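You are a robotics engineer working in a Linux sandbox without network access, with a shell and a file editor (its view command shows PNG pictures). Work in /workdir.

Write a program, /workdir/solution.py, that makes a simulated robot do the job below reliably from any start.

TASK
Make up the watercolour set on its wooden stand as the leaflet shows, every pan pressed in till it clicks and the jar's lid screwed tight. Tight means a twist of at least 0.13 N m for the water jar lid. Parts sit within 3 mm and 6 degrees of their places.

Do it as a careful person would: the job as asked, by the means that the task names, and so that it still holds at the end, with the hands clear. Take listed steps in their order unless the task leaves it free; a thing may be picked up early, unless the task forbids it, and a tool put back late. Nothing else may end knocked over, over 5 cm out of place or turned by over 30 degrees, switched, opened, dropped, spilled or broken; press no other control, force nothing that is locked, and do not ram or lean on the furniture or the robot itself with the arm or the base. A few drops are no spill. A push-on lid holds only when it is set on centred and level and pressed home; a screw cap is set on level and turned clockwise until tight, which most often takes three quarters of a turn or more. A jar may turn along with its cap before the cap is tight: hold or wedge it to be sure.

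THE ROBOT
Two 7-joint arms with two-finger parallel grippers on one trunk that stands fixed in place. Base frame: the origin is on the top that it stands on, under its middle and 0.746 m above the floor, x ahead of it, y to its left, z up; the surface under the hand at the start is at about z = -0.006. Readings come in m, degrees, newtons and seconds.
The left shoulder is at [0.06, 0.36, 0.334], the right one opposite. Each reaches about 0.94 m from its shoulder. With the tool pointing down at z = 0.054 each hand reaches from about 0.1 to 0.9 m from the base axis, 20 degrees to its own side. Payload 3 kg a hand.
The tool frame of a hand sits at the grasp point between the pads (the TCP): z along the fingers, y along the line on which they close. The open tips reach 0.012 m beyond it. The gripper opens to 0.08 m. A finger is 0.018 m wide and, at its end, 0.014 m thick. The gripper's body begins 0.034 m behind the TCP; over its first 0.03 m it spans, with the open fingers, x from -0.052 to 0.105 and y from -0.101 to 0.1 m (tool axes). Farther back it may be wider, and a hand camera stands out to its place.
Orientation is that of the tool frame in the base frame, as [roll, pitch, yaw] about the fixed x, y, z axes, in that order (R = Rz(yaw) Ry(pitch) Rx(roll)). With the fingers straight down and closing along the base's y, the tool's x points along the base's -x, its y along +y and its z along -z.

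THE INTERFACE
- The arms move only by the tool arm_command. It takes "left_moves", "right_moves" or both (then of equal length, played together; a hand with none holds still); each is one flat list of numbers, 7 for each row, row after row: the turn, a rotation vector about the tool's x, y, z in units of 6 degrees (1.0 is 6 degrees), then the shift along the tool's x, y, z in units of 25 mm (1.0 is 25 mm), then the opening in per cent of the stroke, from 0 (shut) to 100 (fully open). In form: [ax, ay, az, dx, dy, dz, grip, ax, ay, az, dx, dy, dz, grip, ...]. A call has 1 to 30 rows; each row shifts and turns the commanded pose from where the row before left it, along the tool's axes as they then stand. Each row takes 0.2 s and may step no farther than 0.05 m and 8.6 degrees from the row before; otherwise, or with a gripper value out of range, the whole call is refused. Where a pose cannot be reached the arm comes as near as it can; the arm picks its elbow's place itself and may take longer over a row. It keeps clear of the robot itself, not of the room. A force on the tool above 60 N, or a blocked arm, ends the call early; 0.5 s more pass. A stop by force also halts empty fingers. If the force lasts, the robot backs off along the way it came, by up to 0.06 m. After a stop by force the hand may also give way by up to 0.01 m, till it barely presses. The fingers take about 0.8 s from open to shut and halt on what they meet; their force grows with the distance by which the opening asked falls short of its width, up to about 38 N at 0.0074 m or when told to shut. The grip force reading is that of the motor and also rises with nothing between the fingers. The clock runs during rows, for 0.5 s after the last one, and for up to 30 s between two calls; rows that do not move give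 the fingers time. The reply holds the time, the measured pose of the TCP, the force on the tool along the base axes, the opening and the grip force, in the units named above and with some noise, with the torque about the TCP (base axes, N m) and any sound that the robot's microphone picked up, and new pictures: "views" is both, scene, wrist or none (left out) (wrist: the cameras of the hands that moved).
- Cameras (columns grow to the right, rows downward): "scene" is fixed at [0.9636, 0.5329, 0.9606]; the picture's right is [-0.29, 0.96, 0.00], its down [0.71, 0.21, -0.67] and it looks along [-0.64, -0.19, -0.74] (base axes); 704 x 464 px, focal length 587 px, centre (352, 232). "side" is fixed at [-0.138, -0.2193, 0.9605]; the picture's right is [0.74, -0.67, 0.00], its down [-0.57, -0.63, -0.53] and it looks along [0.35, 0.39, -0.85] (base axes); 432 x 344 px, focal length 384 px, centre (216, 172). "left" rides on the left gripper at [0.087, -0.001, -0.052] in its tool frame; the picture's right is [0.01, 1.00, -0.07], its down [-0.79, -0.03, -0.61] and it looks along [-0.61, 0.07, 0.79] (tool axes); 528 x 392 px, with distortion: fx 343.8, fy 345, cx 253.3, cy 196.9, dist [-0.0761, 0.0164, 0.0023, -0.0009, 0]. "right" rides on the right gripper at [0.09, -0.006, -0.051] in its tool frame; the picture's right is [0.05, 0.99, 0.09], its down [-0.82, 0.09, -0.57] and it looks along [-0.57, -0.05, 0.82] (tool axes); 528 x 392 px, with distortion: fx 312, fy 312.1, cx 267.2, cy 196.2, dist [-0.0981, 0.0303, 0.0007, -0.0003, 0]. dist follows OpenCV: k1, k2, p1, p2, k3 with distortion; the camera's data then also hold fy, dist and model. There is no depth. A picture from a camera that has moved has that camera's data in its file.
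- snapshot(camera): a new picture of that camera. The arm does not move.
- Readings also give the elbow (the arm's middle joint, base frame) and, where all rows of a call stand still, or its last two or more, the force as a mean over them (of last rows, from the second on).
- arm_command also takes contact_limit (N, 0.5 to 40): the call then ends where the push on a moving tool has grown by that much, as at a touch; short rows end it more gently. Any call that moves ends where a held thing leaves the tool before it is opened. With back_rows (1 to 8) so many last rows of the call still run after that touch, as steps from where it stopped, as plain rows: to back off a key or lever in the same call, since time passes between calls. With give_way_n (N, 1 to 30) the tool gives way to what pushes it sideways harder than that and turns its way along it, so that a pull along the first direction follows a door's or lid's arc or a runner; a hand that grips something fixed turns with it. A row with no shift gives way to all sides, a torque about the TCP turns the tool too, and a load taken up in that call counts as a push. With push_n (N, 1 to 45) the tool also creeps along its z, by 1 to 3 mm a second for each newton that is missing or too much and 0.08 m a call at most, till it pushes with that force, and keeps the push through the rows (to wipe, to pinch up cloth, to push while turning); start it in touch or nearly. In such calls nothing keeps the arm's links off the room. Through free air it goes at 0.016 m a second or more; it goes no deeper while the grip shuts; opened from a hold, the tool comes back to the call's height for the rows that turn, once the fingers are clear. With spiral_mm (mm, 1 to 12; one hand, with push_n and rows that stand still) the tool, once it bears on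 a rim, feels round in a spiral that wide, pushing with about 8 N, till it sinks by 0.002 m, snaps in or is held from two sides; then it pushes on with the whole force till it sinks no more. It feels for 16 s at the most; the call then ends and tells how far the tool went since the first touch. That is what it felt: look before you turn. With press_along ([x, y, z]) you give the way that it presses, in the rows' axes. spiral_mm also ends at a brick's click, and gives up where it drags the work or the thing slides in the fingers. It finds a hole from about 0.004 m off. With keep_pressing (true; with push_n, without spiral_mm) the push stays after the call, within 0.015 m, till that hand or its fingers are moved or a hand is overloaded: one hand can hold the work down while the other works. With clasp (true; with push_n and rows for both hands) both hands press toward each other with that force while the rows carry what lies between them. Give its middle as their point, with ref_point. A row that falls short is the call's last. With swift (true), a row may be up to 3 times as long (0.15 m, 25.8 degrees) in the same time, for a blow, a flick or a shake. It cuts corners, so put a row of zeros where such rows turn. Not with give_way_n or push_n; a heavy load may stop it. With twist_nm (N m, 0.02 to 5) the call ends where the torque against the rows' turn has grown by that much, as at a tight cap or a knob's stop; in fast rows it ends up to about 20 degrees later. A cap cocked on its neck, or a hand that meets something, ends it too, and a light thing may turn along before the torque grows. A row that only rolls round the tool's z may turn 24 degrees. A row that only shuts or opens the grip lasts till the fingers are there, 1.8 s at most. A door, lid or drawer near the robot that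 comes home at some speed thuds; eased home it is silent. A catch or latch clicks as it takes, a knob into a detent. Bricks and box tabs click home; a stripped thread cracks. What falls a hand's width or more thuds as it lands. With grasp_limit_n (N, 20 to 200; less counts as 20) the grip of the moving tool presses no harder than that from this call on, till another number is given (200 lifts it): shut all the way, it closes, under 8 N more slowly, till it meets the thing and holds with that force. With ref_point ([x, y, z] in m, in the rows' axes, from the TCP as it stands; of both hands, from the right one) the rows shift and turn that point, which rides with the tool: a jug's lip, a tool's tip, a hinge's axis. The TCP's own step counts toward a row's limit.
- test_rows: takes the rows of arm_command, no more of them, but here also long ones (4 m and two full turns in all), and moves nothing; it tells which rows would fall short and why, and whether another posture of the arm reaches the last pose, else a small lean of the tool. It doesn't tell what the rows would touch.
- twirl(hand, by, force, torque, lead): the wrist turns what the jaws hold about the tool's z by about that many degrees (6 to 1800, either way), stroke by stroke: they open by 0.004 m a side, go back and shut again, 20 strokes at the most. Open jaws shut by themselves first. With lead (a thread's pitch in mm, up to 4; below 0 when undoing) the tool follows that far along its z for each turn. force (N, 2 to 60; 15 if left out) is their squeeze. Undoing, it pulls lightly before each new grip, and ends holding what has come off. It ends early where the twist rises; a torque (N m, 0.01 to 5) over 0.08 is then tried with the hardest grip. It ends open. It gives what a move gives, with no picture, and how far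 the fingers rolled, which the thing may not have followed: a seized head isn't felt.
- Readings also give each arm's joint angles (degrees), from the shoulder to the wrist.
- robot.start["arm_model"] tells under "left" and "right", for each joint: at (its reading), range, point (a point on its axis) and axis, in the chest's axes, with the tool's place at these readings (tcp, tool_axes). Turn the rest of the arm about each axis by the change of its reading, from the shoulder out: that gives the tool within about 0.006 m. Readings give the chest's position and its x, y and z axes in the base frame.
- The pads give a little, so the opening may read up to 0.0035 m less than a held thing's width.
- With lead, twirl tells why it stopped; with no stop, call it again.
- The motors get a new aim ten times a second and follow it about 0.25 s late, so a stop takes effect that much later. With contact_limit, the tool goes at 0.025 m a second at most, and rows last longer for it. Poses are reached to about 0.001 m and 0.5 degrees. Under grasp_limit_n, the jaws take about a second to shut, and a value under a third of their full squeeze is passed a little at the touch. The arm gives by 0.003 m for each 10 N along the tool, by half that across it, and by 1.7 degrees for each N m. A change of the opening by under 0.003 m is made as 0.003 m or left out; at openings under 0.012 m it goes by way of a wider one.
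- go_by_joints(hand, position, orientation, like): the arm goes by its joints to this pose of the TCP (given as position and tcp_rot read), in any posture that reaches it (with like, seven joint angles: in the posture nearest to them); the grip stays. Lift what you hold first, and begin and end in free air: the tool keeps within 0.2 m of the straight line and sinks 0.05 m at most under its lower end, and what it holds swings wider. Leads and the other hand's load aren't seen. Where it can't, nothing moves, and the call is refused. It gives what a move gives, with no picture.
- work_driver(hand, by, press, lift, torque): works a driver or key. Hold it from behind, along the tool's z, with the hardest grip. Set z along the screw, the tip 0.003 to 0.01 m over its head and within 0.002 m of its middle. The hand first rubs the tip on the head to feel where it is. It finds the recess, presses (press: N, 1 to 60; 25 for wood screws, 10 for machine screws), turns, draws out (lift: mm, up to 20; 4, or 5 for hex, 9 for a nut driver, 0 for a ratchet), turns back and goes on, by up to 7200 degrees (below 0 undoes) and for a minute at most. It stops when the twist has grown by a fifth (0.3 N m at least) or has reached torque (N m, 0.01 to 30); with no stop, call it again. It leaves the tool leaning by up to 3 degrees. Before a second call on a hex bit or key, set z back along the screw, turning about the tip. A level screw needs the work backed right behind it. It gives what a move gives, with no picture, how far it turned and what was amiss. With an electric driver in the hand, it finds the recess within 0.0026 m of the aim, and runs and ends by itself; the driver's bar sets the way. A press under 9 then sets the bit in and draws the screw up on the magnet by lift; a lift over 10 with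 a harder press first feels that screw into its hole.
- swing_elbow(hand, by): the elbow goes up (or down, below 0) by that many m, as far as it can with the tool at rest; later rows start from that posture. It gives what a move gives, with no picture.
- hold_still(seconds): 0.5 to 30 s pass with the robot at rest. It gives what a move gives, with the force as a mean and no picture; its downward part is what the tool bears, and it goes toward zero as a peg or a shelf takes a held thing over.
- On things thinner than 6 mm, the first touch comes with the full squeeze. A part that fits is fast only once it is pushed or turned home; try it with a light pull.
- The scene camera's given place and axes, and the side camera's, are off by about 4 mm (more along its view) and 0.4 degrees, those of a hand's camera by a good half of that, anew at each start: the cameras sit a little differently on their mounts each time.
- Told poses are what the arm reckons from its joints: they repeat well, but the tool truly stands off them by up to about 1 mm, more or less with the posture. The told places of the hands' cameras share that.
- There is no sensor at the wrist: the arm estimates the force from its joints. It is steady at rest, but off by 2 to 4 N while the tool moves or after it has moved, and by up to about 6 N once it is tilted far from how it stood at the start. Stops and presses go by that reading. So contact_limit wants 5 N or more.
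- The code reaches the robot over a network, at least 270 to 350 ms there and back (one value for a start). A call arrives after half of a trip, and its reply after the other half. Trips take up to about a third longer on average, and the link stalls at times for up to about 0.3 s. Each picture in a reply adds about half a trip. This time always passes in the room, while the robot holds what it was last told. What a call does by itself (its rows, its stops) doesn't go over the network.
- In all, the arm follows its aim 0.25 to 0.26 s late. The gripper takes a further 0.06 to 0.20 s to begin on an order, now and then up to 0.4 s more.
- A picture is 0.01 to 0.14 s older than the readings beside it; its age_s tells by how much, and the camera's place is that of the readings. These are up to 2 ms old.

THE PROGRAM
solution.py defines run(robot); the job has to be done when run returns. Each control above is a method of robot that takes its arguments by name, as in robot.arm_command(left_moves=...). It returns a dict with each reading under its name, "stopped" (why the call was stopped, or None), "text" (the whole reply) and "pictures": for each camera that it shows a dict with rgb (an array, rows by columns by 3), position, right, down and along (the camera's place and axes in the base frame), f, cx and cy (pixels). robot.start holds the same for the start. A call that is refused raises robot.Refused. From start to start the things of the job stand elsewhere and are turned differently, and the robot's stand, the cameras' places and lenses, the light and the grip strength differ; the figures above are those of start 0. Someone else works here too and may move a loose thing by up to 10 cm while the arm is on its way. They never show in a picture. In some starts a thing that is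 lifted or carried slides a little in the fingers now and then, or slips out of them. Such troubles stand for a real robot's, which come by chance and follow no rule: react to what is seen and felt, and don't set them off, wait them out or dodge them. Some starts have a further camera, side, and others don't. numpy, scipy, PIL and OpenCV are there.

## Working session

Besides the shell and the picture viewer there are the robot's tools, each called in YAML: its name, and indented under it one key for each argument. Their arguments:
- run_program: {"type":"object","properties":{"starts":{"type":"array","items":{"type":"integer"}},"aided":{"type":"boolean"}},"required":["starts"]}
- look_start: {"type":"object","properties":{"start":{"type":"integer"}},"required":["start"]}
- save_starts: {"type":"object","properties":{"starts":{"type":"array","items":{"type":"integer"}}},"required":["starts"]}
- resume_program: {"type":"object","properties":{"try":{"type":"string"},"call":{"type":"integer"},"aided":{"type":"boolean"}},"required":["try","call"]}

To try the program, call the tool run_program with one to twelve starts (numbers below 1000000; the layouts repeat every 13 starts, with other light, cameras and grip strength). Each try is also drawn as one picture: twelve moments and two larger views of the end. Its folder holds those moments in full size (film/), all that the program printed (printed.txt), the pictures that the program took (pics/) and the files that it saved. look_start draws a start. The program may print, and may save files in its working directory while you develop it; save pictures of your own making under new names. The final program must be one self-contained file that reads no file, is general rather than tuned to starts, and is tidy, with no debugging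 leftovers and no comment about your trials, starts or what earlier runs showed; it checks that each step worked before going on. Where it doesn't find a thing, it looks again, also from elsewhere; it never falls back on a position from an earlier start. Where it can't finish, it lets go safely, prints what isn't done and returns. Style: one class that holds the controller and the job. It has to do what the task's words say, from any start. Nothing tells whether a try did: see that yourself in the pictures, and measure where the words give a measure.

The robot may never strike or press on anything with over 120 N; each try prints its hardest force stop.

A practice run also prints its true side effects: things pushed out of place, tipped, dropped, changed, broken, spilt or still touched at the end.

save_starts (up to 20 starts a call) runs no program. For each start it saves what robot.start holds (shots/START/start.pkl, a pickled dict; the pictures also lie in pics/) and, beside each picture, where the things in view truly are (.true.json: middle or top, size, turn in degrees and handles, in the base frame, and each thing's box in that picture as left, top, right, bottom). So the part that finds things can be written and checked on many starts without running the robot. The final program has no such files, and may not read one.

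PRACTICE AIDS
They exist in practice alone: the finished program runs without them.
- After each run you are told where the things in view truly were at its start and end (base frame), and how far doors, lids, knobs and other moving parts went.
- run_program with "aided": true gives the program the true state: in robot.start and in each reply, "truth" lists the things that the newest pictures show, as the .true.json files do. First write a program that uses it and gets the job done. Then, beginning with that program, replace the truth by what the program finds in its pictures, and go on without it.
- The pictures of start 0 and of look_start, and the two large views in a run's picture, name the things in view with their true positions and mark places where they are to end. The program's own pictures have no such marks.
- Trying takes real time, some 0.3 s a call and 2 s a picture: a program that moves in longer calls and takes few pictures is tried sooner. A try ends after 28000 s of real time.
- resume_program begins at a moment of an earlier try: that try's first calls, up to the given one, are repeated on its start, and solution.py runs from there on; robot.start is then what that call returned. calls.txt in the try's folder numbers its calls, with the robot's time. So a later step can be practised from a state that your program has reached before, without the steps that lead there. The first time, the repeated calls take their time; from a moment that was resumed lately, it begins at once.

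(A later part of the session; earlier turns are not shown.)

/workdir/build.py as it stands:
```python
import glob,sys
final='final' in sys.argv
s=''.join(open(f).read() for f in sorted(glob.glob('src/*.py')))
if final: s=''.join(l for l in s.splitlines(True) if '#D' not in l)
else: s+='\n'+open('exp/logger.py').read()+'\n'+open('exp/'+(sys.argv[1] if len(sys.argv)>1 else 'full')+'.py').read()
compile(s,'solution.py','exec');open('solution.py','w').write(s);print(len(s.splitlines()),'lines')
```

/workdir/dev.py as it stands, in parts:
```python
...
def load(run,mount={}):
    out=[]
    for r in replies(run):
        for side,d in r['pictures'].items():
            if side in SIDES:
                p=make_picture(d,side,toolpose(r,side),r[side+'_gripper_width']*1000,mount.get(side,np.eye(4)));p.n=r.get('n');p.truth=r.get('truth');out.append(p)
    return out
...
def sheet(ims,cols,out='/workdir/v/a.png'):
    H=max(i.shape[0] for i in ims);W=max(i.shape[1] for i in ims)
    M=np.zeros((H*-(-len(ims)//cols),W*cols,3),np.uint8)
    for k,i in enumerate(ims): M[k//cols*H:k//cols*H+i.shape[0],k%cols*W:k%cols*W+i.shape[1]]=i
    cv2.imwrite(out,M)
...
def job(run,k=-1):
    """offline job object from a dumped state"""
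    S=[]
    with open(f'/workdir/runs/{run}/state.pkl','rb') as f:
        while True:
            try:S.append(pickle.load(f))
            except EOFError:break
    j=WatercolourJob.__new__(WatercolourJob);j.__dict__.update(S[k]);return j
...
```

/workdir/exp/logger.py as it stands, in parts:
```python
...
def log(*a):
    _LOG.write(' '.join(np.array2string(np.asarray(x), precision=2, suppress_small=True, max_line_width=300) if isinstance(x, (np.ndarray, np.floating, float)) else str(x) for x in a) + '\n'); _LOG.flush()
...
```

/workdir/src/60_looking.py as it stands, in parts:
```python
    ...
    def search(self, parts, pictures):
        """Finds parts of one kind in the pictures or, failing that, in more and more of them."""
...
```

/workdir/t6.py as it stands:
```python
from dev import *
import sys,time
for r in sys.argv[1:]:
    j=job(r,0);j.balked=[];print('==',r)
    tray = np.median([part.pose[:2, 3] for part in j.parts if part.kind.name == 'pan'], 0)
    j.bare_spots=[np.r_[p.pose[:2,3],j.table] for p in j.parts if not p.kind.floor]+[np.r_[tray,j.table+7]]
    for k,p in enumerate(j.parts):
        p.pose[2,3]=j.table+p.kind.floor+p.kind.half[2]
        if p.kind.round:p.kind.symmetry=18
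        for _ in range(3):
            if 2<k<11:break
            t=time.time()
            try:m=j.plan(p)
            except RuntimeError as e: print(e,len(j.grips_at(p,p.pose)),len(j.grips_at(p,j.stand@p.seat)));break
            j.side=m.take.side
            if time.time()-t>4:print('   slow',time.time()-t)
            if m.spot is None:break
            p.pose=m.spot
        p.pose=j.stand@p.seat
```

```bash
cd /workdir && time python t6.py 009_start4 009_start6 009_start10 009_start11 2>&1 | sed -E 's/([0-9]\.[0-9])[0-9]+/\1/g' | cut -c1-110
```

```text
== 009_start4
PLAN yellow pan left 90 90 36 1.5 2.2 None [-20.  -2.  12. 158.  -2.  60.  -2.] [ 21.   6.  -2. 146.  13.  63.
PLAN orange pan left 90 90 12 0.3 1.5 None [ -2.  -3.  -6. 156.  -2.  39.  -2.] [ 10.  -4.  32. 156.  17.  37.
PLAN white pan right 180 180 -12 0.5 1.2 None [ 53.  45.  18.  89. -10.  38. -23.] [ 71.  28.  -4. 115.  14.  
PLAN black pan left 180 0 48 2.2 3.0 None [-76.   4.  18. 158.  29.  63.  13.] [ 56.  20.  12. 130. -20.  77. 
PLAN pale pink eraser left 0 0 0 0.3 1.3 None [  58.   21.    8.  126.   -5.   34. -143.] [ 36.  -6.  20. 161.
PLAN white dish left 0 252 -12 1.3 1.1 None [  56.   14.   25.  136.   -2.   42. -158.] [  42.    6.   17.  14
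PLAN white dish left 0 36 0 0.3 1.0 None [  63.   20.   13.  127.   -8.   33. -158.] [ 45.   6.  11. 147.  -2.
PLAN light blue jar left 180 90 12 0.8 0.4 None [ 63.  16.  18. 132.  13.  34.  76.] [ 31.  14.  13. 129.   7.
PLAN yellow pencil right 180 180 0 0.2 1.1 None [ 25.   5.  -4. 148.   1.  27. -41.] [ 60.  29.  -3. 107.   2.
PLAN blue brush right 180 180 0 0.2 0.9 None [  9.   2.  16. 152.  -1.  26. -35.] [ 66.  28.  -8. 111.   5.  4
PLAN red brush right 180 180 0 0.2 0.9 None [ 15.   9.   2. 142.  -1.  29. -44.] [ 67.  25.  -6. 114.   4.  41
PLAN black lid right 270 180 12 0.6 1.9 None [ 32.  -6.  -8. 163.  -3.  35.  -2.] [ 62.  10. -12. 132.  -8.  4
== 009_start6
PLAN yellow pan left 90 90 48 2.7 3.0 None [-34.   4.   7. 159. -15.  65.  -5.] [  6.   8.  -1. 151.   9.  68.
PLAN green pan left 90 90 24 0.8 2.4 None [-46.  -5.   1. 161. -20.  45. -20.] [ 27.  -9.   2. 164.  19.  46. 
PLAN white pan left 180 0 48 5.5 6.8 None [-13.   2. -46. 164.  34.  61.  10.] [ 35.  -1.  11. 166. -31.  61. 
PLAN black pan left 180 0 48 1.9 2.9 None [-79.   8.   0. 153.  16.  66.   7.] [ 55.  11.  11. 147. -15.  70. 
PLAN pale pink eraser right 0 180 0 0.4 1.3 None [  62.    1.  -10.  158.    1.   21. -155.] [ 57.  17.  14. 1
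PLAN white dish right 144 270 0 0.4 1.0 None [ 60.  -3.  11. 164.   2.  20. -74.] [  57.    7.   13.  146.   -
PLAN white dish left 126 270 -12 1.5 1.4 None [ 101.   14.  -18.  136.   15.   42. -164.] [  20.   -3.   29.  
PLAN light blue jar left 180 90 0 0.3 0.2 None [ 61.  12.  14. 139.  -6.  30. -62.] [ 31.  -4.  13. 157.   2. 
PLAN yellow pencil right 180 180 0 0.3 1.4 None [ 28.   9.  10. 144.  -3.  27. -47.] [ 57.  39.  10.  92.  -8.
PLAN blue brush right 180 180 0 0.3 1.3 None [ 29.   5.  12. 150.  -2.  25. -44.] [ 57.  37.  12.  96. -10.  4
PLAN red brush right 180 180 0 0.2 1.6 None [ 18.  14.  17. 138.  -8.  30. -47.] [ 52.  36.  20.  99. -16.  47
PLAN black lid left 180 90 0 0.2 1.8 None [ 64.  25.   7. 122.  -5.  34. -77.] [ 37.  -7.   7. 157.   2.  30. 
== 009_start10
PLAN yellow pan left 90 90 36 1.3 2.1 None [ 25.   1. -31. 156.  -6.  59.  -5.] [  9.   4.  10. 151.   8.  61.
PLAN orange pan left 90 90 12 0.4 1.6 None [ 30.  -2. -36. 156.  -5.  37.  -5.] [ 39.  -9.   4. 164.  14.  35.
PLAN white pan right 180 180 -12 0.8 1.4 None [ 54.  45.  17.  89. -13.  36. -11.] [ 59.  31.  11. 113.  -5.  
PLAN black pan left 180 0 36 1.8 2.2 None [-58.  -3.  11. 161.  28.  54.  16.] [ 91.   4. -21. 152. -17.  59. 
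PLAN pale pink eraser left 0 0 12 0.3 1.4 None [ 73.  20.   1. 126.  11.  43.  34.] [ 53.  -6.   8. 161. -10. 
PLAN white dish right 126 108 48 6.4 2.8 None [ 70.  34.   9. 110.   4.  84.  10.] [ 39.  27.  13. 121.  25.  
PLAN white dish right 324 144 12 0.4 1.1 None [  9.  -5.  28. 161.   8.  35.   4.] [ 43.  10.  18. 140.  -1.  
no hand can bring the light blue jar to its place 0 60
PLAN yellow pencil right 180 180 0 0.3 0.3 None [  2.   2.  21. 154.  -2.  24. -62.] [ 54.  29.   7. 109.  -5.
PLAN blue brush right 180 180 0 0.3 1.3 None [ 11.  -3.  16. 161.   2.  22. -62.] [ 54.  28.   9. 111.  -6.  4
PLAN red brush right 0 0 0 0.2 1.6 None [  2.   7.  19. 148.  -5.  26. -62.] [  49.   28.   17.  113.  -12.   
PLAN black lid left 270 0 12 0.4 1.9 None [ 59.  30.  14. 113.   7.  42.  67.] [ 54.   5.   2. 139. -11.  45. 
== 009_start11
PLAN yellow pan right 90 270 -12 0.5 1.4 None [  58.   30.   15.  111.    7.   41. -101.] [  33.   11.   21.  
PLAN purple pan right 270 90 0 0.3 1.3 None [  64.   49.    2.   75.   -2.   56. -101.] [ 41.  -5.   8. 163.  
PLAN white pan right 0 180 0 0.3 1.3 None [ 57.  22.  12. 123.  -8.  35.  -2.] [ 42.  10.  18. 143.  -6.  28. 
PLAN black pan right 270 270 -12 2.0 0.5 [ 344.   -149.2   20.2] [ 38.  46.  40.  96. -21.  49. -83.] [  51.  
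PLAN black pan left 0 0 0 0.1 1.1 None [ 64.  23.  -3. 120.   2.  37. -26.] [ 67.  11.   1. 141.  -1.  29. -17
PLAN pale pink eraser left 180 0 12 0.4 1.2 None [61. 47.  6. 80.  9. 56. 73.] [ 68.  24.   0. 116.  -5.  52. 
PLAN white dish left 288 18 -12 0.9 1.0 None [ 79.  20.   6. 133.   4.  16. -20.] [ 75.  21.  -3. 129.   1.  1
PLAN white dish left 252 252 -24 2.3 1.6 None [ 38.  51.  40.  96. -13.  34. -62.] [  56.   41.    3.   89.   
PLAN light blue jar right 90 90 24 0.6 0.7 None [-24.  -2.  -5. 155.  -2.  51.  -2.] [  5.   7.  17. 140.   6.
PLAN yellow pencil right 180 180 0 0.2 0.3 None [ -15.    2.   11.  154.   -1.   24. -101.] [ 26.  10.  19. 14
PLAN blue brush right 180 180 0 0.3 1.2 None [ -12.   -3.    6.  161.    1.   22. -104.] [ 35.   7.  13. 145. 
PLAN red brush right 180 180 0 0.2 1.3 None [  -1.    7.   -2.  146.    1.   27. -101.] [ 52.   4.  -1. 149.  
PLAN black lid right 198 90 12 0.4 2.0 None [-21.  -4.  12. 162.   3.  34.   1.] [  3.  -5.  21. 151.   8.  45
real	0m23.452s
user	0m37.502s
sys	0m3.047s
```

```bash
cd /workdir && python build.py full
```

```text
1450 lines
```

run_program:
  starts: [1,11,4]
  aided: true

```text
start 1: the program ran to its end; ended at 1706 s after 829 calls; force stops 1, the hardest at 60 N; side effects: none; picture: runs/010_start1/film.png
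truly, at the start (base frame, m): wooden paint stand middle [0.342, -0.155, 0.009], turned -87.0 degrees; mixing dish middle [0.204, -0.336, 0.002], turned 5.0 degrees; mixing dish middle [0.225, -0.42, 0.002], turned -12.0 degrees; square water jar middle [0.269, -0.572, 0.016], turned -54.0 degrees; block eraser middle [0.327, -0.389, 0.001], turned -22.0 degrees; red round brush middle [0.511, -0.479, 0.013], turned -88.0 degrees; blue wash brush middle [0.428, -0.482, 0.013], turned -88.0 degrees; yellow sketching pencil middle [0.469, -0.478, 0.013], turned -88.0 degrees; white paint pan middle [0.293, 0.11, 0.008], turned -63.0 degrees; yellow paint pan middle [0.215, 0.128, 0.008], turned -63.0 degrees; orange paint pan middle [0.326, 0.184, 0.008], turned -63.0 degrees; red paint pan middle [0.247, 0.201, 0.008], turned -63.0 degrees; pink paint pan middle [0.169, 0.219, 0.008], turned -63.0 degrees; green paint pan middle [0.225, 0.247, 0.008], turned -63.0 degrees; blue paint pan middle [0.238, 0.082, 0.008], turned -63.0 degrees; grey paint pan middle [0.27, 0.156, 0.008], turned -63.0 degrees
truly, at the end (base frame, m): wooden paint stand middle [0.342, -0.155, 0.009], turned -87.0 degrees; mixing dish middle [0.204, -0.336, 0.002], turned 5.0 degrees; mixing dish middle [0.225, -0.42, 0.002], turned -12.0 degrees; square water jar middle [0.269, -0.572, 0.016], turned -54.0 degrees; block eraser middle [0.327, -0.389, 0.001], turned -22.0 degrees; red round brush middle [0.511, -0.479, 0.013], turned -88.0 degrees; blue wash brush middle [0.428, -0.482, 0.013], turned -88.0 degrees; yellow sketching pencil middle [0.469, -0.478, 0.013], turned -88.0 degrees; white paint pan middle [0.323, -0.019, 0.013], turned -87.0 degrees; yellow paint pan middle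 [0.324, -0.047, 0.013], turned -87.0 degrees; orange paint pan middle [0.326, -0.074, 0.013], turned -86.0 degrees; red paint pan middle [0.327, -0.102, 0.013], turned -87.0 degrees; pink paint pan middle [0.329, -0.129, 0.014], turned -87.0 degrees; green paint pan middle [0.33, -0.156, 0.014], turned -87.0 degrees; blue paint pan middle [0.265, -0.022, 0.013], turned -87.0 degrees; grey paint pan middle [0.266, -0.05, 0.013], turned -88.0 degrees

start 11: the program ran to its end; ended at 678 s after 354 calls; force stops 0; side effects: none; picture: runs/010_start11/film.png
truly, at the start (base frame, m): wooden paint stand middle [0.312, -0.083, 0.01], turned -85.0 degrees; mixing dish middle [0.105, -0.22, 0.004], turned 28.0 degrees; mixing dish middle [0.215, -0.358, 0.004], turned 17.0 degrees; square water jar middle [0.302, -0.496, 0.018], turned -114.0 degrees; block eraser middle [0.309, -0.316, 0.002], turned 13.0 degrees; red round brush middle [0.515, -0.39, 0.015], turned -82.0 degrees; blue wash brush middle [0.432, -0.402, 0.015], turned -82.0 degrees; yellow sketching pencil middle [0.473, -0.394, 0.015], turned -82.0 degrees; white paint pan middle [0.265, 0.17, 0.009], turned -104.0 degrees; yellow paint pan middle [0.212, 0.241, 0.009], turned -104.0 degrees; orange paint pan middle [0.346, 0.209, 0.009], turned -104.0 degrees; red paint pan middle [0.292, 0.28, 0.009], turned -104.0 degrees; pink paint pan middle [0.238, 0.351, 0.009], turned -104.0 degrees; purple paint pan middle [0.372, 0.319, 0.009], turned -104.0 degrees; blue paint pan middle [0.198, 0.187, 0.009], turned -104.0 degrees; grey paint pan middle [0.279, 0.225, 0.009], turned -104.0 degrees
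truly, at the end (base frame, m): wooden paint stand middle [0.312, -0.083, 0.01], turned -85.0 degrees; mixing dish middle [0.105, -0.22, 0.004], turned 28.0 degrees; mixing dish middle [0.215, -0.358, 0.004], turned 17.0 degrees; square water jar middle [0.302, -0.496, 0.018], turned -114.0 degrees; block eraser middle [0.309, -0.316, 0.002], turned 13.0 degrees; red round brush middle [0.515, -0.39, 0.015], turned -82.0 degrees; blue wash brush middle [0.432, -0.402, 0.015], turned -82.0 degrees; yellow sketching pencil middle [0.473, -0.394, 0.015], turned -82.0 degrees; white paint pan middle [0.288, 0.054, 0.015], turned 95.0 degrees; yellow paint pan middle [0.29, 0.026, 0.015], turned -85.0 degrees; orange paint pan middle [0.292, -0.001, 0.015], turned -85.0 degrees; red paint pan middle [0.295, -0.029, 0.015], turned 94.0 degrees; pink paint pan middle [0.297, -0.057, 0.015], turned -85.0 degrees; purple paint pan middle [0.299, -0.085, 0.015], turned -85.0 degrees; blue paint pan middle [0.229, 0.049, 0.015], turned -84.0 degrees; grey paint pan middle [0.231, 0.021, 0.015], turned -85.0 degrees

start 4: the program ran to its end; ended at 2518 s after 1292 calls; force stops 0; side effects: none; picture: runs/010_start4/film.png
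truly, at the start (base frame, m): wooden paint stand middle [0.319, 0.111, 0.017], turned -89.0 degrees; mixing dish middle [0.111, -0.084, 0.01], turned -12.0 degrees; mixing dish middle [0.184, -0.178, 0.01], turned -31.0 degrees; square water jar middle [0.101, -0.161, 0.024], turned -84.0 degrees; block eraser middle [0.291, -0.146, 0.009], turned -32.0 degrees; red round brush middle [0.514, -0.224, 0.021], turned -118.0 degrees; blue wash brush middle [0.439, -0.183, 0.021], turned -118.0 degrees; yellow sketching pencil middle [0.477, -0.202, 0.021], turned -118.0 degrees; white paint pan middle [0.329, 0.349, 0.015], turned -85.0 degrees; yellow paint pan middle [0.255, 0.399, 0.015], turned -85.0 degrees; grey paint pan middle [0.324, 0.405, 0.015], turned -85.0 degrees; red paint pan middle [0.319, 0.461, 0.015], turned -85.0 degrees; pink paint pan middle [0.245, 0.511, 0.015], turned -85.0 degrees; orange paint pan middle [0.393, 0.411, 0.015], turned -85.0 degrees; blue paint pan middle [0.261, 0.342, 0.015], turned -85.0 degrees; green paint pan middle [0.314, 0.518, 0.015], turned -85.0 degrees
truly, at the end (base frame, m): wooden paint stand middle [0.319, 0.109, 0.017], turned -89.0 degrees; mixing dish middle [0.25, -0.015, 0.022], turned 156.0 degrees; mixing dish middle [0.316, -0.015, 0.022], turned -25.0 degrees; square water jar middle [0.388, -0.014, 0.037], turned -89.0 degrees; block eraser middle [0.278, 0.055, 0.024], turned -89.0 degrees; red round brush middle [0.351, 0.169, 0.032], turned -89.0 degrees; blue wash brush middle [0.379, 0.165, 0.032], turned -89.0 degrees; yellow sketching pencil middle [0.406, 0.17, 0.032], turned -89.0 degrees; white paint pan middle [0.304, 0.25, 0.021], turned -89.0 degrees; yellow paint pan middle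 [0.304, 0.222, 0.021], turned -89.0 degrees; grey paint pan middle [0.305, 0.193, 0.021], turned -89.0 degrees; red paint pan middle [0.305, 0.165, 0.022], turned 91.0 degrees; pink paint pan middle [0.306, 0.137, 0.022], turned 91.0 degrees; orange paint pan middle [0.306, 0.108, 0.021], turned -89.0 degrees; blue paint pan middle [0.244, 0.249, 0.021], turned -89.0 degrees; green paint pan middle [0.244, 0.221, 0.021], turned 91.0 degrees
```

```bash
cd /workdir; for r in 010_start1 010_start11 010_start4; do echo == $r; grep -E "TROUBLE|PRESSED|SEAT|Traceback|Error|REFUSED" runs/$r/log.txt | cut -c1-130 | head -70; done
```

```text
== 010_start1
  PRESSED yellow pan True [-8.7 -6.3 33.3] [ 0.33  0.3   1.18  0.   -0.44 -0.04]
  SEAT yellow pan True [-0.05 -0.16  0.68  0.34 -0.12  0.34]
  PRESSED green pan False [-8.7 -2.3 50.5] [-1.32  0.62  0.74 -0.3  -0.8   0.46]
  SEAT green pan True [-0.26 -0.27  1.45 -0.   -0.    0.05]
  PRESSED white pan True [-3.  -1.1 11.2] [-0.29  0.11  1.05  0.3   0.1  -0.3 ]
  SEAT white pan True [ 0.44 -0.09  1.42 -0.13  0.2   0.46]
TROUBLE the orange pan does not go into its place
TROUBLE the orange pan is no longer there
  PRESSED orange pan True [-4.8  7.  28.2] [-0.68  0.34  0.64 -0.01 -0.2   0.12]
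  SEAT orange pan True [-0.02  0.16  0.59 -0.21 -0.1   0.41]
TROUBLE the red pan is no longer there
TROUBLE the red pan does not go into its place
  PRESSED red pan True [-5.2 10.  30.2] [-0.16 -0.23  0.6  -0.21 -0.58  0.21]
  SEAT red pan True [-0.33  0.03  0.84  0.15  0.12  0.26]
  PRESSED pink pan False [-7.1 -1.6 52.4] [ 0.71  0.31  1.04  0.49  0.27 -0.04]
  SEAT pink pan True [-0.29  0.19  1.51  0.15  0.23  0.02]
  PRESSED blue pan True [-5.3 -3.6 23.6] [-0.04 -0.33  1.52  0.12 -0.28 -0.27]
  SEAT blue pan True [-0.03  0.44  0.57  0.22 -0.27  0.22]
  PRESSED grey pan True [-3.4 -7.2 32.7] [-1.15 -0.29  1.48  0.   -0.64 -0.06]
  SEAT grey pan True [ 0.32  0.13  0.6  -0.1  -0.36 -0.88]
  PRESSED purple pan True [-5.6 -5.3 35.7] [-0.08 -0.2   1.31  0.   -0.72 -0.05]
  SEAT purple pan True [ 0.16 -0.05  0.26 -0.06  0.12 -0.05]
  PRESSED brown pan False [-4.9 -5.9 51.4] [-2.63 -0.19  0.88 -0.19 -0.9  -0.04]
  SEAT brown pan True [ 0.38  0.24  1.55  0.16  0.   -0.67]
  PRESSED teal pan False [-5.2 -3.3 52.1] [-2.65 -0.22  0.62  0.49 -0.7   0.05]
  SEAT teal pan True [ 0.15 -0.39  1.88 -0.09  0.1   0.36]
TROUBLE the hand does not get there
TROUBLE the black pan is no longer there
TROUBLE the arm has no clear way
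TROUBLE the arm has no clear way
TROUBLE the black pan is no longer there
TROUBLE the black pan is no longer there
Traceback (most recent call last):
RuntimeError: the black pan could not be fitted
== 010_start11
  PRESSED yellow pan True [-6.6 -8.9 50.6] [ 0.44 -0.15  1.26 -0.02  0.78 -0.12]
  SEAT yellow pan True [ 0.15  0.06  0.1   0.08 -0.08 -0.28]
  PRESSED purple pan True [-2.1 -1.   9.5] [-0.03 -0.17  0.61  0.1  -0.08 -0.19]
  SEAT purple pan True [-0.18 -0.18 -0.18 -0.08  0.12  0.24]
  PRESSED white pan True [-2.5 -6.6 19.2] [-0.35  0.2   0.65  0.09 -0.35  0.08]
  SEAT white pan True [-0.33  0.33 -0.29 -0.1   0.05  0.11]
  PRESSED orange pan True [-4.5 -4.3 15.9] [-1.31 -0.2   0.5  -0.25 -0.23 -0.65]
  SEAT orange pan True [ 0.38  0.55  1.05 -0.08  0.13 -0.04]
  PRESSED red pan True [-0.8 -0.6  8.4] [-0.23 -0.27  0.98 -0.   -0.4  -0.05]
  SEAT red pan True [ 0.1   0.21  0.31  0.01  0.22 -0.52]
  SEAT pink pan False [96.6  39.12  5.29 -0.    0.39  0.  ]
  PRESSED pink pan True [-1.7 -6.7 20. ] [-0.05  0.27  0.72 -0.1  -0.48  0.03]
  SEAT pink pan True [-0.22  0.26  0.08 -0.22  0.18 -0.14]
  PRESSED blue pan True [-2.2 -8.4 19.9] [-0.98 -0.31  0.72 -0.09 -0.45 -0.15]
  SEAT blue pan True [ 0.07  0.39  0.06 -0.18 -0.35  0.75]
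  PRESSED grey pan True [-1.7 -5.7 22.7] [-0.31 -0.2   0.85  0.2  -0.41 -0.01]
  SEAT grey pan True [ 0.02  0.22 -0.4  -0.27  0.01  0.1 ]
TROUBLE the green pan is no longer there
TROUBLE the hand does not get there
TROUBLE the hand does not get there
TROUBLE the hand does not get there
TROUBLE the hand does not get there
TROUBLE the hand does not get there
Traceback (most recent call last):
RuntimeError: the green pan could not be fitted
== 010_start4
  PRESSED yellow pan True [ -5.  -10.9  43.8] [ 0.21 -0.26  1.03 -0.5  -0.4  -0.22]
  SEAT yellow pan True [-0.01 -0.34  0.66 -0.1   0.04  0.09]
TROUBLE the orange pan slipped out of the fingers
  PRESSED orange pan True [-3.4  3.5 11.9] [ 0.15  0.46  0.4   0.   -0.23 -0.15]
  SEAT orange pan True [ 0.05  0.11  0.24 -0.03 -0.05 -0.05]
  PRESSED white pan True [-5.1 -9.5 35.8] [ 0.13  0.45  0.89  0.41 -0.03  0.06]
  SEAT white pan True [-0.09  0.09  0.28  0.14  0.13 -0.03]
  PRESSED grey pan True [ -4.8 -10.1  40.8] [ 0.07 -0.31  0.8   0.2  -0.1   0.28]
  SEAT grey pan True [ 0.43 -0.03  1.02  0.01  0.3  -0.12]
  PRESSED red pan False [-5.   4.4 49.5] [-1.92  0.07  0.37 -0.2  -0.6  -0.01]
  SEAT red pan True [ 0.11  0.27  1.86  0.33 -0.02  0.3 ]
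  PRESSED pink pan False [-6.3  3.4 51.4] [-1.91 -0.11  0.35 -0.42 -0.6   0.09]
  SEAT pink pan True [ 0.25  0.35  1.04  0.15  0.2  -0.35]
TROUBLE the blue pan is no longer there
TROUBLE the blue pan does not go into its place
TROUBLE the blue pan is no longer there
TROUBLE the blue pan is no longer there
  PRESSED blue pan True [-3.4 -7.7 30.9] [-0.05 -0.1   0.74 -0.2   0.04  0.09]
  SEAT blue pan True [-0.1   0.17  0.77  0.18  0.14  0.28]
TROUBLE the green pan does not go into its place
  PRESSED green pan True [ -2.6 -12.1  40.4] [ 0.44 -0.37  1.02  0.2  -1.01 -0.11]
  SEAT green pan True [ 0.19  0.04  0.41  0.24  0.12 -0.18]
  PRESSED teal pan False [-3.6 -8.2 50.2] [ 1.45 -0.67  0.56  0.3  -0.34  0.  ]
  SEAT teal pan True [ 0.4  -0.47  1.83  0.09  0.14 -0.34]
  PRESSED brown pan True [-3.8 -8.3 32.4] [-0.25  0.02  1.01  0.2  -0.5  -0.  ]
  SEAT brown pan True [ 0.16 -0.04  0.33 -0.12  0.32  0.09]
  PRESSED purple pan False [-3.8  4.  49.8] [-2.32  0.14  0.05 -0.21 -1.1   0.02]
  SEAT purple pan True [-0.23  0.07  1.67  0.09 -0.   -0.02]
  PRESSED black pan False [-5.2  6.1 54. ] [-2.28  0.63  0.39 -0.2  -0.9  -0.02]
  SEAT black pan True [ 0.21 -0.24  1.16 -0.13 -0.4  -1.18]
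  SEAT pale pink eraser False [ 1.29 -0.06  3.19 -0.13  0.07 -0.09]
  SEAT pale pink eraser True [ 1.19  0.83 -0.44 -0.1   0.07 -0.22]
  SEAT white dish True [ 0.13  0.06 -1.38 -0.22 -0.16 -0.01]
  SEAT white dish True [-1.82 -1.09  1.02  0.22  0.1  -0.53]
  SEAT light blue jar True [ 0.38  0.31  0.65 -0.3   0.23  0.05]
TROUBLE the yellow pencil does not go into its place
  SEAT yellow pencil False [-0.77 -0.11  3.87  0.12  0.   -0.15]
  SEAT yellow pencil True [ 0.9  -0.55  2.56  0.12  0.3  -0.01]
  SEAT blue wash brush False [-0.24  0.34  2.73 -0.1  -0.1  -0.09]
  SEAT blue wash brush True [ 0.3   0.65  1.71  0.1  -0.04 -0.41]
  SEAT red round brush False [ 5.2  -0.59  4.13  0.1  -0.2  -0.26]
  SEAT red round brush True [ 1.38 -0.4  -0.36  0.36 -0.   -0.35]
TROUBLE the black lid does not go into its place
TROUBLE the black lid is not to be seen
TROUBLE no hand can bring the black lid to its place
TROUBLE no hand can bring the black lid to its place
TROUBLE no hand can bring the black lid to its place
TROUBLE no hand can bring the black lid to its place
Traceback (most recent call last):
RuntimeError: the black lid could not be fitted
```

View /workdir/runs/010_start4/film.png

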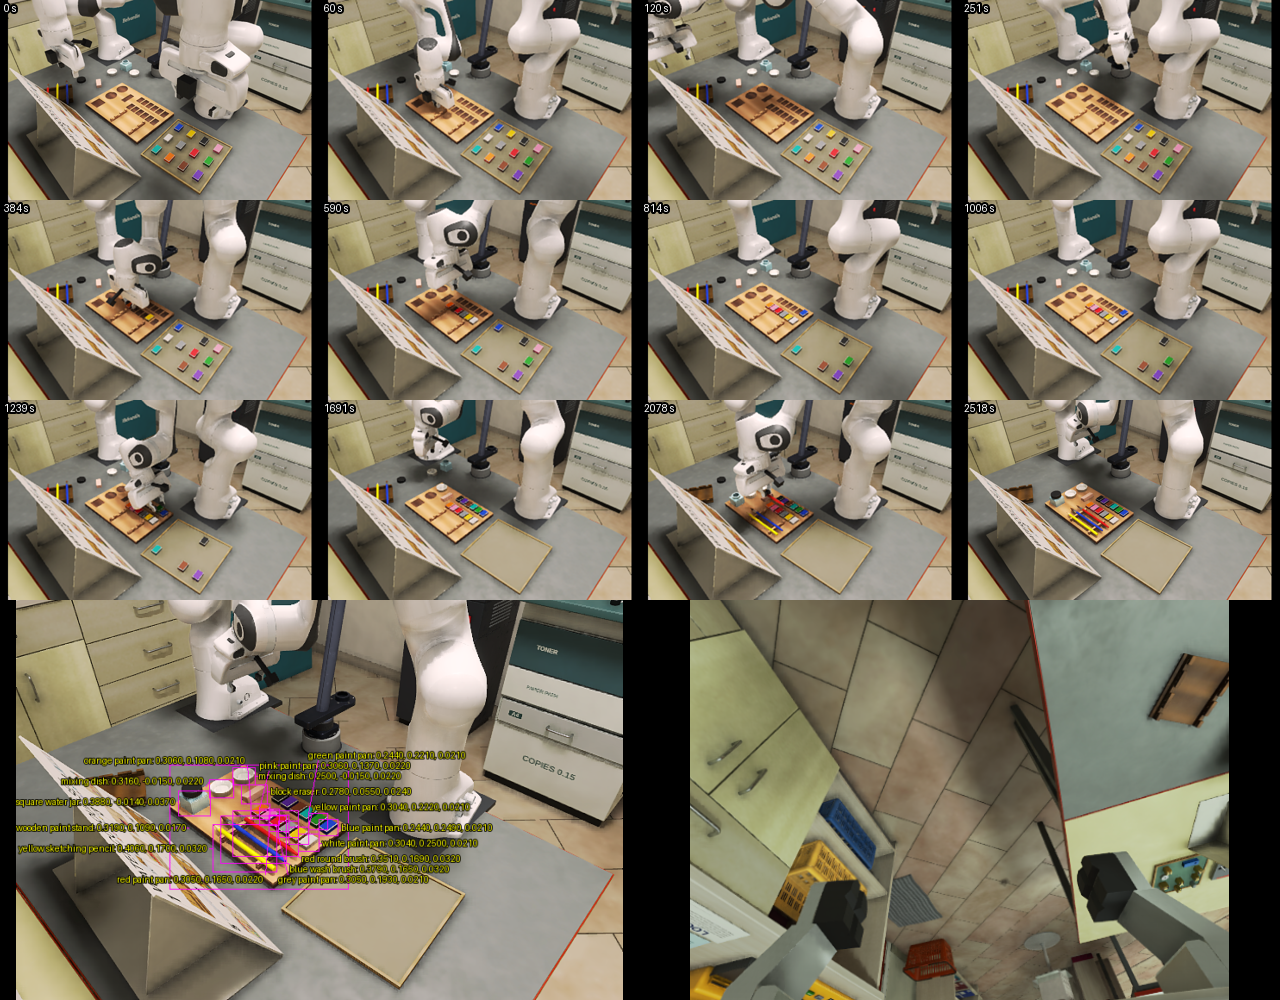

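```bash
cd /workdir && cat > lg.py <<'E'
import sys,re
r,key=sys.argv[1:3];a,b=map(int,sys.argv[3:5]);w=int(sys.argv[5]) if len(sys.argv)>5 else 0
L=open(f'runs/{r}/log.txt').read().splitlines()
k=[i for i,l in enumerate(L) if re.search(key,l)][w]
for l in L[max(k-a,0):k+b+1]:
    l=re.sub(r'\s+',' ',l);l=re.sub(r'(\d)\.(?=[ \]])',r'\1',l).replace('[ ','[').replace(' ]',']').replace("{'views': 'wrist'}",'PIC').replace("'contact_limit': ",'cl').replace('arm_c ','')
    l=re.sub(r's/\d+','s',l)
    print(l[:230])
E
python lg.py 010_start1 "PRESSED green" 36 8; echo; python lg.py 010_start1 "PRESSED brown" 16 1
```

```text
 SEAT yellow pan True [-0.05 -0.16 0.68 0.34 -0.12 0.34]
PLAN green pan right 90 90 12 1.53 1.36 None [42 41 34 98 -16 56 55] [33 -3 1 158 11 36 22]
 #99 232s go_by r [241.7 254.9 119.7] [-180 -12 -154] F [-3 -1 1] w 60 q [43 41 33 98 -15 56 54] dq 1 
 #100 234s r [241.8 254.8 119.9] [-180 -12 -154] F [-3 -1 1] w 34 PIC 
 track green pan True q 1 1 shown 1 col 1.63 [-0.02 -0.56 0.42 0 0 0.32] [224.77 246.29 9.24]
 #101 236s r [226.2 247 42.2] [180 -12 -154] F [-1 -1 2] w 34 
 #102 237s r [226 247.1 42.5] [180 -12 -154] F [-1 -1 1] w 34 PIC 
 track green pan True q 0.97 0.95 shown 1 col 1.65 [0.04 0.14 -0.06 0 0 0.03] [224.91 246.31 9.18]
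 #103 239s r [226.6 246.7 21.7] [180 -12 -153] F [0 1 3] w 34 {cl9} 
 #104 240s r [226.8 246.7 21.9] [180 -12 -154] F [0 1 3] w 20.7 
 gripped -1.14 [0.22 0.5 -0.06 0.11 0 -0.03]
 #105 242s r [241.1 254.5 120.6] [180 -12 -153] F [-2 -0 -0] w 20.7 
 #106 246s go_by r [347.3 -156.5 124.5] [-180 -12 -177] F [-0 -0 1] w 20.7 q [29 -4 5 158 11 36 22] dq 4 
 #107 247s r [347.5 -156.1 124.5] [-180 -12 -177] F [-0 -0 1] w 20.7 PIC 
 hold False 0.78 [0.44 -0.21 0 0 0 -0.02] 0.78 [0.54 -0.2 -0.34 -0.03 -1.7 -0.03]
 stand 1 297 [-0.3 0.67 0.09 0 0 -0.02]
 #108 249s r [332.7 -156.2 46.4] [180 -12 -177] F [-1 -1 1] w 20.7 
 #109 250s r [332.6 -156.3 46.6] [-180 -12 -177] F [-1 -1 0] w 20.7 PIC 
 hold False 0.77 [-0.22 -0.28 0 0 0 -0.01] 0.78 [-0.2 -0.3 -0.24 -0.03 -1.47 -0.03]
 stand 1 176 [0.31 0.43 0.06 0 0 0.02]
 #110 251s r [331.8 -156.6 34.2] [-180 -12 -178] F [-2 -0 3] w 20.7 
 #111 252s r [331.7 -156.6 34.3] [180 -12 -178] F [-2 -0 3] w 20.7 PIC 
 hold False 0.85 [0.41 0.19 0 0 0 0.04] 0.85 [0.25 0.19 0.09 -0.02 -0.84 0.02]
 stand 1 145 [-0.19 -0.12 0.05 0 0 -0.02]
 #112 255s r [332.6 -156 28.1] [-180 -12 -177] F [-2 -0 2] w 20.7 {cl7} {'stopped': "stopped in row 9 (right hand): the force on the tool changed by as much as was asked; the commanded pose now lies on the row's line, as far along
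 INSERT green pan (0, 0) [0.41 0.24 -1.61 0.03 0 -0.12] [-1.7 -0.1 1.8]
 #113 256s r [332.6 -155.9 28.1] [180 -12 -177] F [-1 0 2] w 20.7 
 #114 258s r [332.8 -155.6 28.1] [180 -12 -177] F [-1 1 2] w 24.8 
 #115 259s r [332.4 -156.1 40.6] [-180 -12 -177] F [-1 -1 -1] w 24.8 
 #116 260s r [332.6 -156 40.9] [180 -12 -177] F [-1 -1 -1] w 0 
 #117 261s r [331.7 -156.6 39.9] [-180 -12 -177] F [-0 0 -0] w 0 
 #118 263s r [333.3 -155.9 35.3] [180 -12 -178] F [-2 1 11] w 0 
 #119 264s r [333.2 -155.9 35.2] [-180 -12 -178] F [-3 -2 20] w 0 
 #120 266s r [333.1 -155.9 35.1] [180 -12 -178] F [-6 -4 33] w 0 
 #121 267s r [333 -155.9 35] [180 -11 -178] F [-8 -4 45] w 0 
 #122 269s r [333 -155.9 35] [180 -11 -178] F [-9 -2 50] w 0 
 PRESSED green pan False [-8.7 -2.3 50.5] [-1.32 0.62 0.74 -0.3 -0.8 0.46]
 #123 270s r [332.4 -156.5 38.2] [180 -12 -177] F [-2 -0 -1] w 0 
 #124 272s r [332.7 -156.2 56.1] [180 -12 -177] F [-1 -1 0] w 0 
 #125 274s r [332.9 -156.2 56.1] [180 -12 -177] F [-2 -1 0] w 59.8 PIC 
 #126 275s r [348.8 -155.8 135.2] [180 -12 -177] F [-0 -1 -2] w 59.8 
 #127 276s r [348.9 -155.6 134.9] [180 -12 -177] F [-1 -1 -2] w 59.8 PIC 
 stand 1 297 [0.07 -0.23 -0.08 0 0 0.02]
 track green pan True q 0.95 1 shown 1 col 1.4 [-0.03 -0.2 -0.21 0 0 -0.08] [329.72 -156.5 15.22]
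 SEAT green pan True [-0.26 -0.27 1.45 -0 -0 0.05]

 #572 1082s r [269.3 -103.5 35] [180 -13 -87] F [0 -2 3] w 32.1 
 #573 1083s r [269.4 -103.5 35.2] [180 -13 -87] F [0 -2 3] w 32.1 PIC 
 hold False 0.75 [0.16 0.14 0 0 0 -0.05] 0.75 [-0.05 0.13 0.09 0.04 -1.06 -0.04]
 stand 0.84 66 [0.07 0.01 0.15 0 0 0.01]
 #574 1086s r [269.6 -103 28.1] [-180 -12 -88] F [-1 -2 3] w 32.1 {cl7} {'stopped': "stopped in row 9 (right hand): the force on the tool changed by as much as was asked; the commanded pose now lies on the row's line, as far along
 INSERT brown pan (0, 0) [0.37 0.05 -1.54 0.13 0 0.16] [-0.9 -1.9 3.2]
 #575 1087s r [269.6 -103 28] [-180 -12 -88] F [-1 -1 4] w 32.1 
 #576 1089s r [269.8 -102.7 28] [-180 -12 -88] F [-2 0 3] w 36.2 
 #577 1090s r [269.7 -102.5 41.5] [-180 -12 -88] F [-1 -1 -1] w 36.2 
 #578 1091s r [269.7 -102.5 41.6] [-180 -12 -88] F [0 -1 -1] w 0 
 #579 1092s r [269.5 -102.6 39.9] [-180 -12 -88] F [-0 2 3] w 0 
 #580 1094s r [270.2 -101.7 35] [179 -12 -87] F [-4 1 11] w 0 
 #581 1096s r [270 -101.3 34.8] [180 -12 -88] F [-5 -2 24] w 0 
 #582 1097s r [269.9 -100.7 34.9] [180 -12 -88] F [-6 -4 33] w 0 
 #583 1098s r [269.9 -100.7 34.8] [180 -12 -88] F [-6 -6 46] w 0 
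 #584 1100s r [269.9 -100.6 34.8] [180 -12 -88] F [-5 -6 51] w 0 
 PRESSED brown pan False [-4.9 -5.9 51.4] [-2.63 -0.19 0.88 -0.19 -0.9 -0.04]
 #585 1101s r [269.6 -102.5 37.7] [180 -12 -88] F [-2 -0 1] w 0 
```

```bash
cd /workdir && sed -i "s/    l=re.sub(r's\/\\\\d+','s',l)/&;l=re.sub(r\"\\\\{'stopped': .stopped in (row \\\\d+) \\\\(\\\\w+ hand\\\\): the force on the tool changed.*\",r'STOP \\\\1',l)/" lg.py && python lg.py 010_start1 "TROUBLE the orange pan does" 72 12 | grep -v "^ stand"
```

```text
 #152 318s r [323.8 -22 134.2] [180 1 -87] F [-0 0 -1] w 59.5 PIC 
 track white pan True q 0.91 1 shown 0.82 col 0.66 [1.72 -0.61 -0.64 0 0 0.16] [323.45 -20.3 14.85]
 SEAT white pan True [0.44 -0.09 1.42 -0.13 0.2 0.46]
PLAN orange pan right 180 180 0 0.14 1.3 None [64 27 -0 115 0 38 -53] [24 -2 24 158 2 23 -47]
 #153 320s go_by r [327 182.8 119.9] [180 -0 -63] F [-1 -2 1] w 59.5 q [62 27 2 115 -2 38 -52] dq 2 
 #154 322s r [327 182.7 120.2] [-180 -0 -63] F [-0 -2 1] w 45.6 PIC 
 track orange pan True q 0.99 0.99 shown 1 col 0.83 [-0.78 0.37 -0.48 0 0 -0.23] [326.79 183.61 8.52]
 #155 324s r [326.4 183.7 40.2] [-180 0 -63] F [-1 -1 2] w 45.6 
 #156 325s r [326.3 183.4 40.2] [-180 0 -63] F [-1 -1 1] w 45.6 PIC 
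 track orange pan True q 0.92 0.85 shown 1 col 0.75 [0.43 0.09 0.99 0 0 0.33] [327.06 183.27 9.51]
 #157 327s r [326.7 183.4 20.6] [180 -0 -63] F [-1 -1 1] w 45.6 {cl9} 
 #158 328s r [326.6 183.2 20.1] [180 -0 -63] F [-1 -1 1] w 32.3 
 gripped -0.97 [0.15 -0.44 -0.63 0.2 -0.3 -0.11]
 #159 331s r [326.8 183.1 120.9] [180 -0 -63] F [-1 -1 -0] w 32.3 
 #160 333s go_by r [326.6 -75.6 124.6] [180 0 -87] F [-1 0 0] w 32.3 q [30 -2 17 158 2 23 -48] dq 7 
 #161 334s r [326.5 -75.1 124.6] [180 0 -87] F [-1 -0 0] w 32.3 PIC 
 hold True 0.43 [-0.08 -0.04 0 0 0 0.02] 0.81 [-0.11 -0.04 -0.57 0.03 -5.3 -0.03]
 #162 336s r [326.1 -73.4 43.7] [180 -6 -87] F [-1 -0 1] w 32.3 
 #163 337s r [325.8 -73.5 43.6] [180 -6 -87] F [-1 -1 1] w 32.3 PIC 
 hold False 0.96 [0.48 -0.55 0 0 0 -0.01] 0.96 [2.68 -0.07 -1.43 0.04 0.66 -0.03]
 #164 338s r [326.2 -73.4 30.9] [180 -6 -87] F [-1 -1 2] w 32.3 
 #165 340s r [326.1 -73.7 31] [180 -6 -87] F [-1 -1 2] w 32.3 PIC 
 hold False 0.75 [-0.55 0.16 0 0 0 0.02] 0.87 [-0.8 0.18 0.96 0.05 3.14 -0.03]
 #166 342s r [326.4 -73.2 26.8] [-180 -5 -87] F [-3 -2 6] w 32.3 {cl7} STOP row 8
 INSERT orange pan (0, 0) [0.04 -0.62 -3.06 0.26 -0.3 -0.29] [-2.9 -1.9 5.8]
 #167 344s r [325.3 -73.4 34.8] [-180 -6 -87] F [-1 0 0] w 32.3 
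 #168 345s r [326.3 -73.9 31.8] [180 -6 -87] F [-2 0 2] w 32.3 
 #169 346s r [326.2 -73.8 31.9] [180 -6 -87] F [-2 0 2] w 32.3 PIC 
 hold False 0.75 [0.11 0.21 0 0 0 -0] 0.74 [3.75 -0.25 -2.79 0.05 -0 -0.04]
 #170 348s r [326.1 -73.4 27] [180 -6 -87] F [-2 1 3] w 32.3 {cl7} STOP row 9
 INSERT orange pan (0.8, 0) [0.5 0.01 -3.36 0.07 -0.1 -0.45] [-2.2 1.3 3.1]
 #171 350s r [326.3 -75 35.4] [-180 -6 -87] F [-2 0 -1] w 32.3 
 #172 351s r [325.8 -71.8 31.5] [-180 -6 -87] F [-1 -1 1] w 32.3 
 #173 352s r [325.7 -71.9 31.6] [-180 -6 -87] F [-0 -1 1] w 32.3 PIC 
 hold False 0.75 [0.14 -0.04 0 0 0 0.01] 0.75 [-0.04 -0.03 0.84 0.04 2.9 -0.03]
 #174 354s r [325.9 -73 27] [-180 -5 -87] F [1 -1 2] w 32.3 {cl7} STOP row 8
 INSERT orange pan (-0.8, 0) [-0.02 0.06 -3.21 0.12 -0.2 0.12] [1.3 -1.1 2]
 #175 355s r [326 -73 35.6] [180 -6 -87] F [0 0 -2] w 32.3 
 #176 356s r [325.3 -73.2 31.9] [180 -6 -87] F [-1 -2 1] w 32.3 
 #177 358s r [325 -72.8 31.9] [180 -6 -87] F [-1 -2 1] w 32.3 PIC 
 hold False 0.75 [0.24 -0.18 0 0 0 -0.02] 0.72 [3.15 0 -2.06 0.02 0.61 -0.01]
 #178 360s r [326 -73.2 26.9] [-180 -5 -87] F [-1 -2 4] w 32.3 {cl7} STOP row 9
 INSERT orange pan (0, 0.7) [0.45 -0.16 -3.26 0.12 -0.2 0.12] [-1.1 -1.6 4.2]
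 #179 362s r [325.6 -73.5 34.5] [180 -5 -87] F [-1 -0 -2] w 32.3 
 #180 362s r [326.4 -72.6 32.3] [180 -6 -87] F [-1 1 -0] w 32.3 
 #181 364s r [326.3 -72.7 32.3] [180 -6 -87] F [-1 1 -0] w 32.3 PIC 
 hold False 0.74 [-0.93 0.04 0 0 0 0.02] 0.73 [0.99 -0.15 -1.04 0.01 1.76 -0.01]
 #182 366s r [326.3 -73.2 27] [-180 -6 -87] F [-1 -1 3] w 32.3 {cl7} STOP row 8
 INSERT orange pan (0, -0.7) [-0.34 -0.38 -3.12 0.42 0.1 0.12] [-1.2 -1.1 3.2]
 #183 367s r [325.5 -75.2 35.4] [180 -6 -87] F [-0 -1 -1] w 32.3 
 #184 368s r [327.1 -74.9 32.2] [-180 -5 -87] F [-1 -2 2] w 32.3 
 #185 370s r [327 -74.8 32.3] [-180 -5 -87] F [-2 -2 2] w 32.3 PIC 
 hold False 0.75 [0.53 0.04 0 0 0 0] 0.75 [2.67 -0.22 -1.28 0.04 1.55 -0.04]
 #186 372s r [326.2 -75.1 29.2] [-180 -5 -87] F [0 -0 2] w 32.3 {cl7} STOP row 6
 INSERT orange pan (1.6, 0) [2.01 0.12 -5.23 0.12 -0.2 0.04] [0 -0.1 1.5]
 #187 373s r [326 -73.6 35.5] [180 -6 -87] F [-2 -0 -0] w 32.3 
 #188 374s r [326.7 -72.3 32.5] [-180 -5 -87] F [-1 -1 0] w 32.3 
 #189 375s r [326.5 -72.1 32.6] [-180 -5 -87] F [-1 -0 1] w 32.3 PIC 
 hold False 0.75 [0.29 0.28 0 0 0 0.04] 0.73 [1.87 0.01 -0.81 -0.01 1.56 0.01]
 #190 377s r [326.6 -72.2 29.9] [180 -6 -87] F [-3 -3 2] w 32.3 {cl7} STOP row 5
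 INSERT orange pan (-1.6, 0) [-0.4 -0.25 -6.22 0.03 -0.1 0] [-3 -2.9 2]
 #191 378s r [325.7 -72.7 35.6] [-180 -6 -87] F [-1 -1 -0] w 32.3 
TROUBLE the orange pan does not go into its place
 #192 380s r [326 -73.2 27] [-180 -6 -87] F [-2 -0 3] w 32.3 {cl7} STOP row 5
 #193 381s r [326 -73.2 27] [-180 -6 -87] F [-2 -0 3] w 32.3 
 #194 383s r [326 -73.2 27] [-180 -6 -87] F [-2 1 2] w 37.2 
 #195 385s r [325.1 -64.4 126.4] [-180 -6 -87] F [0 -0 0] w 37.2 
 #196 387s go_by r [306.4 -109.4 249.8] [-180 -12 -120] F [-1 -1 -0] w 37.2 q [47 -21 0 152 -3 61 -12] dq 1 
 #197 388s r [306.2 -109.1 249.9] [180 -12 -120] F [-0 -0 -1] w 79.8 PIC 
 #198 390s go_by r [280.3 -124.9 249.8] [180 -12 -120] F [2 -0 0] w 79.8 q [47 -27 1 157 -2 62 -11] dq 1 
 #199 391s r [280.5 -124.9 249.8] [180 -12 -120] F [2 0 0] w 79.8 PIC 
 #200 394s go_by r [265.2 70 249.7] [-180 -12 -150] F [-1 -3 2] w 79.8 q [50 -1 13 130 8 61 28] dq 3 
 #201 395s r [265.1 69.9 249.6] [-180 -12 -150] F [-2 -2 0] w 79.8 PIC 
 #202 398s go_by r [367.5 123.6 147.5] [-180 -12 -150] F [-2 -1 2] w 79.8 q [54 24 2 113 6 54 23] dq 2 
 #203 399s r [368.2 123.6 148.4] [180 -12 -150] F [-2 -2 0] w 79.8 PIC 
```

```bash
cd /workdir && cat > t7.py <<'E'
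from dev import *
import sys
r=sys.argv[1];j=job(r);P={p.n:p for p in load(r,j.mount)}
ims=[]
for n in map(int,sys.argv[2:]):
    im=(255*(P[n].rgb[...,::-1]/255)**.8).astype(np.uint8).copy();cv2.putText(im,str(n),(5,20),0,.6,(0,255,0),2);ims.append(im)
sheet(ims,3 if len(ims)!=4 else 2)
E
python t7.py 010_start1 156 161 165 107 111 125
```

```text
(no output)
```

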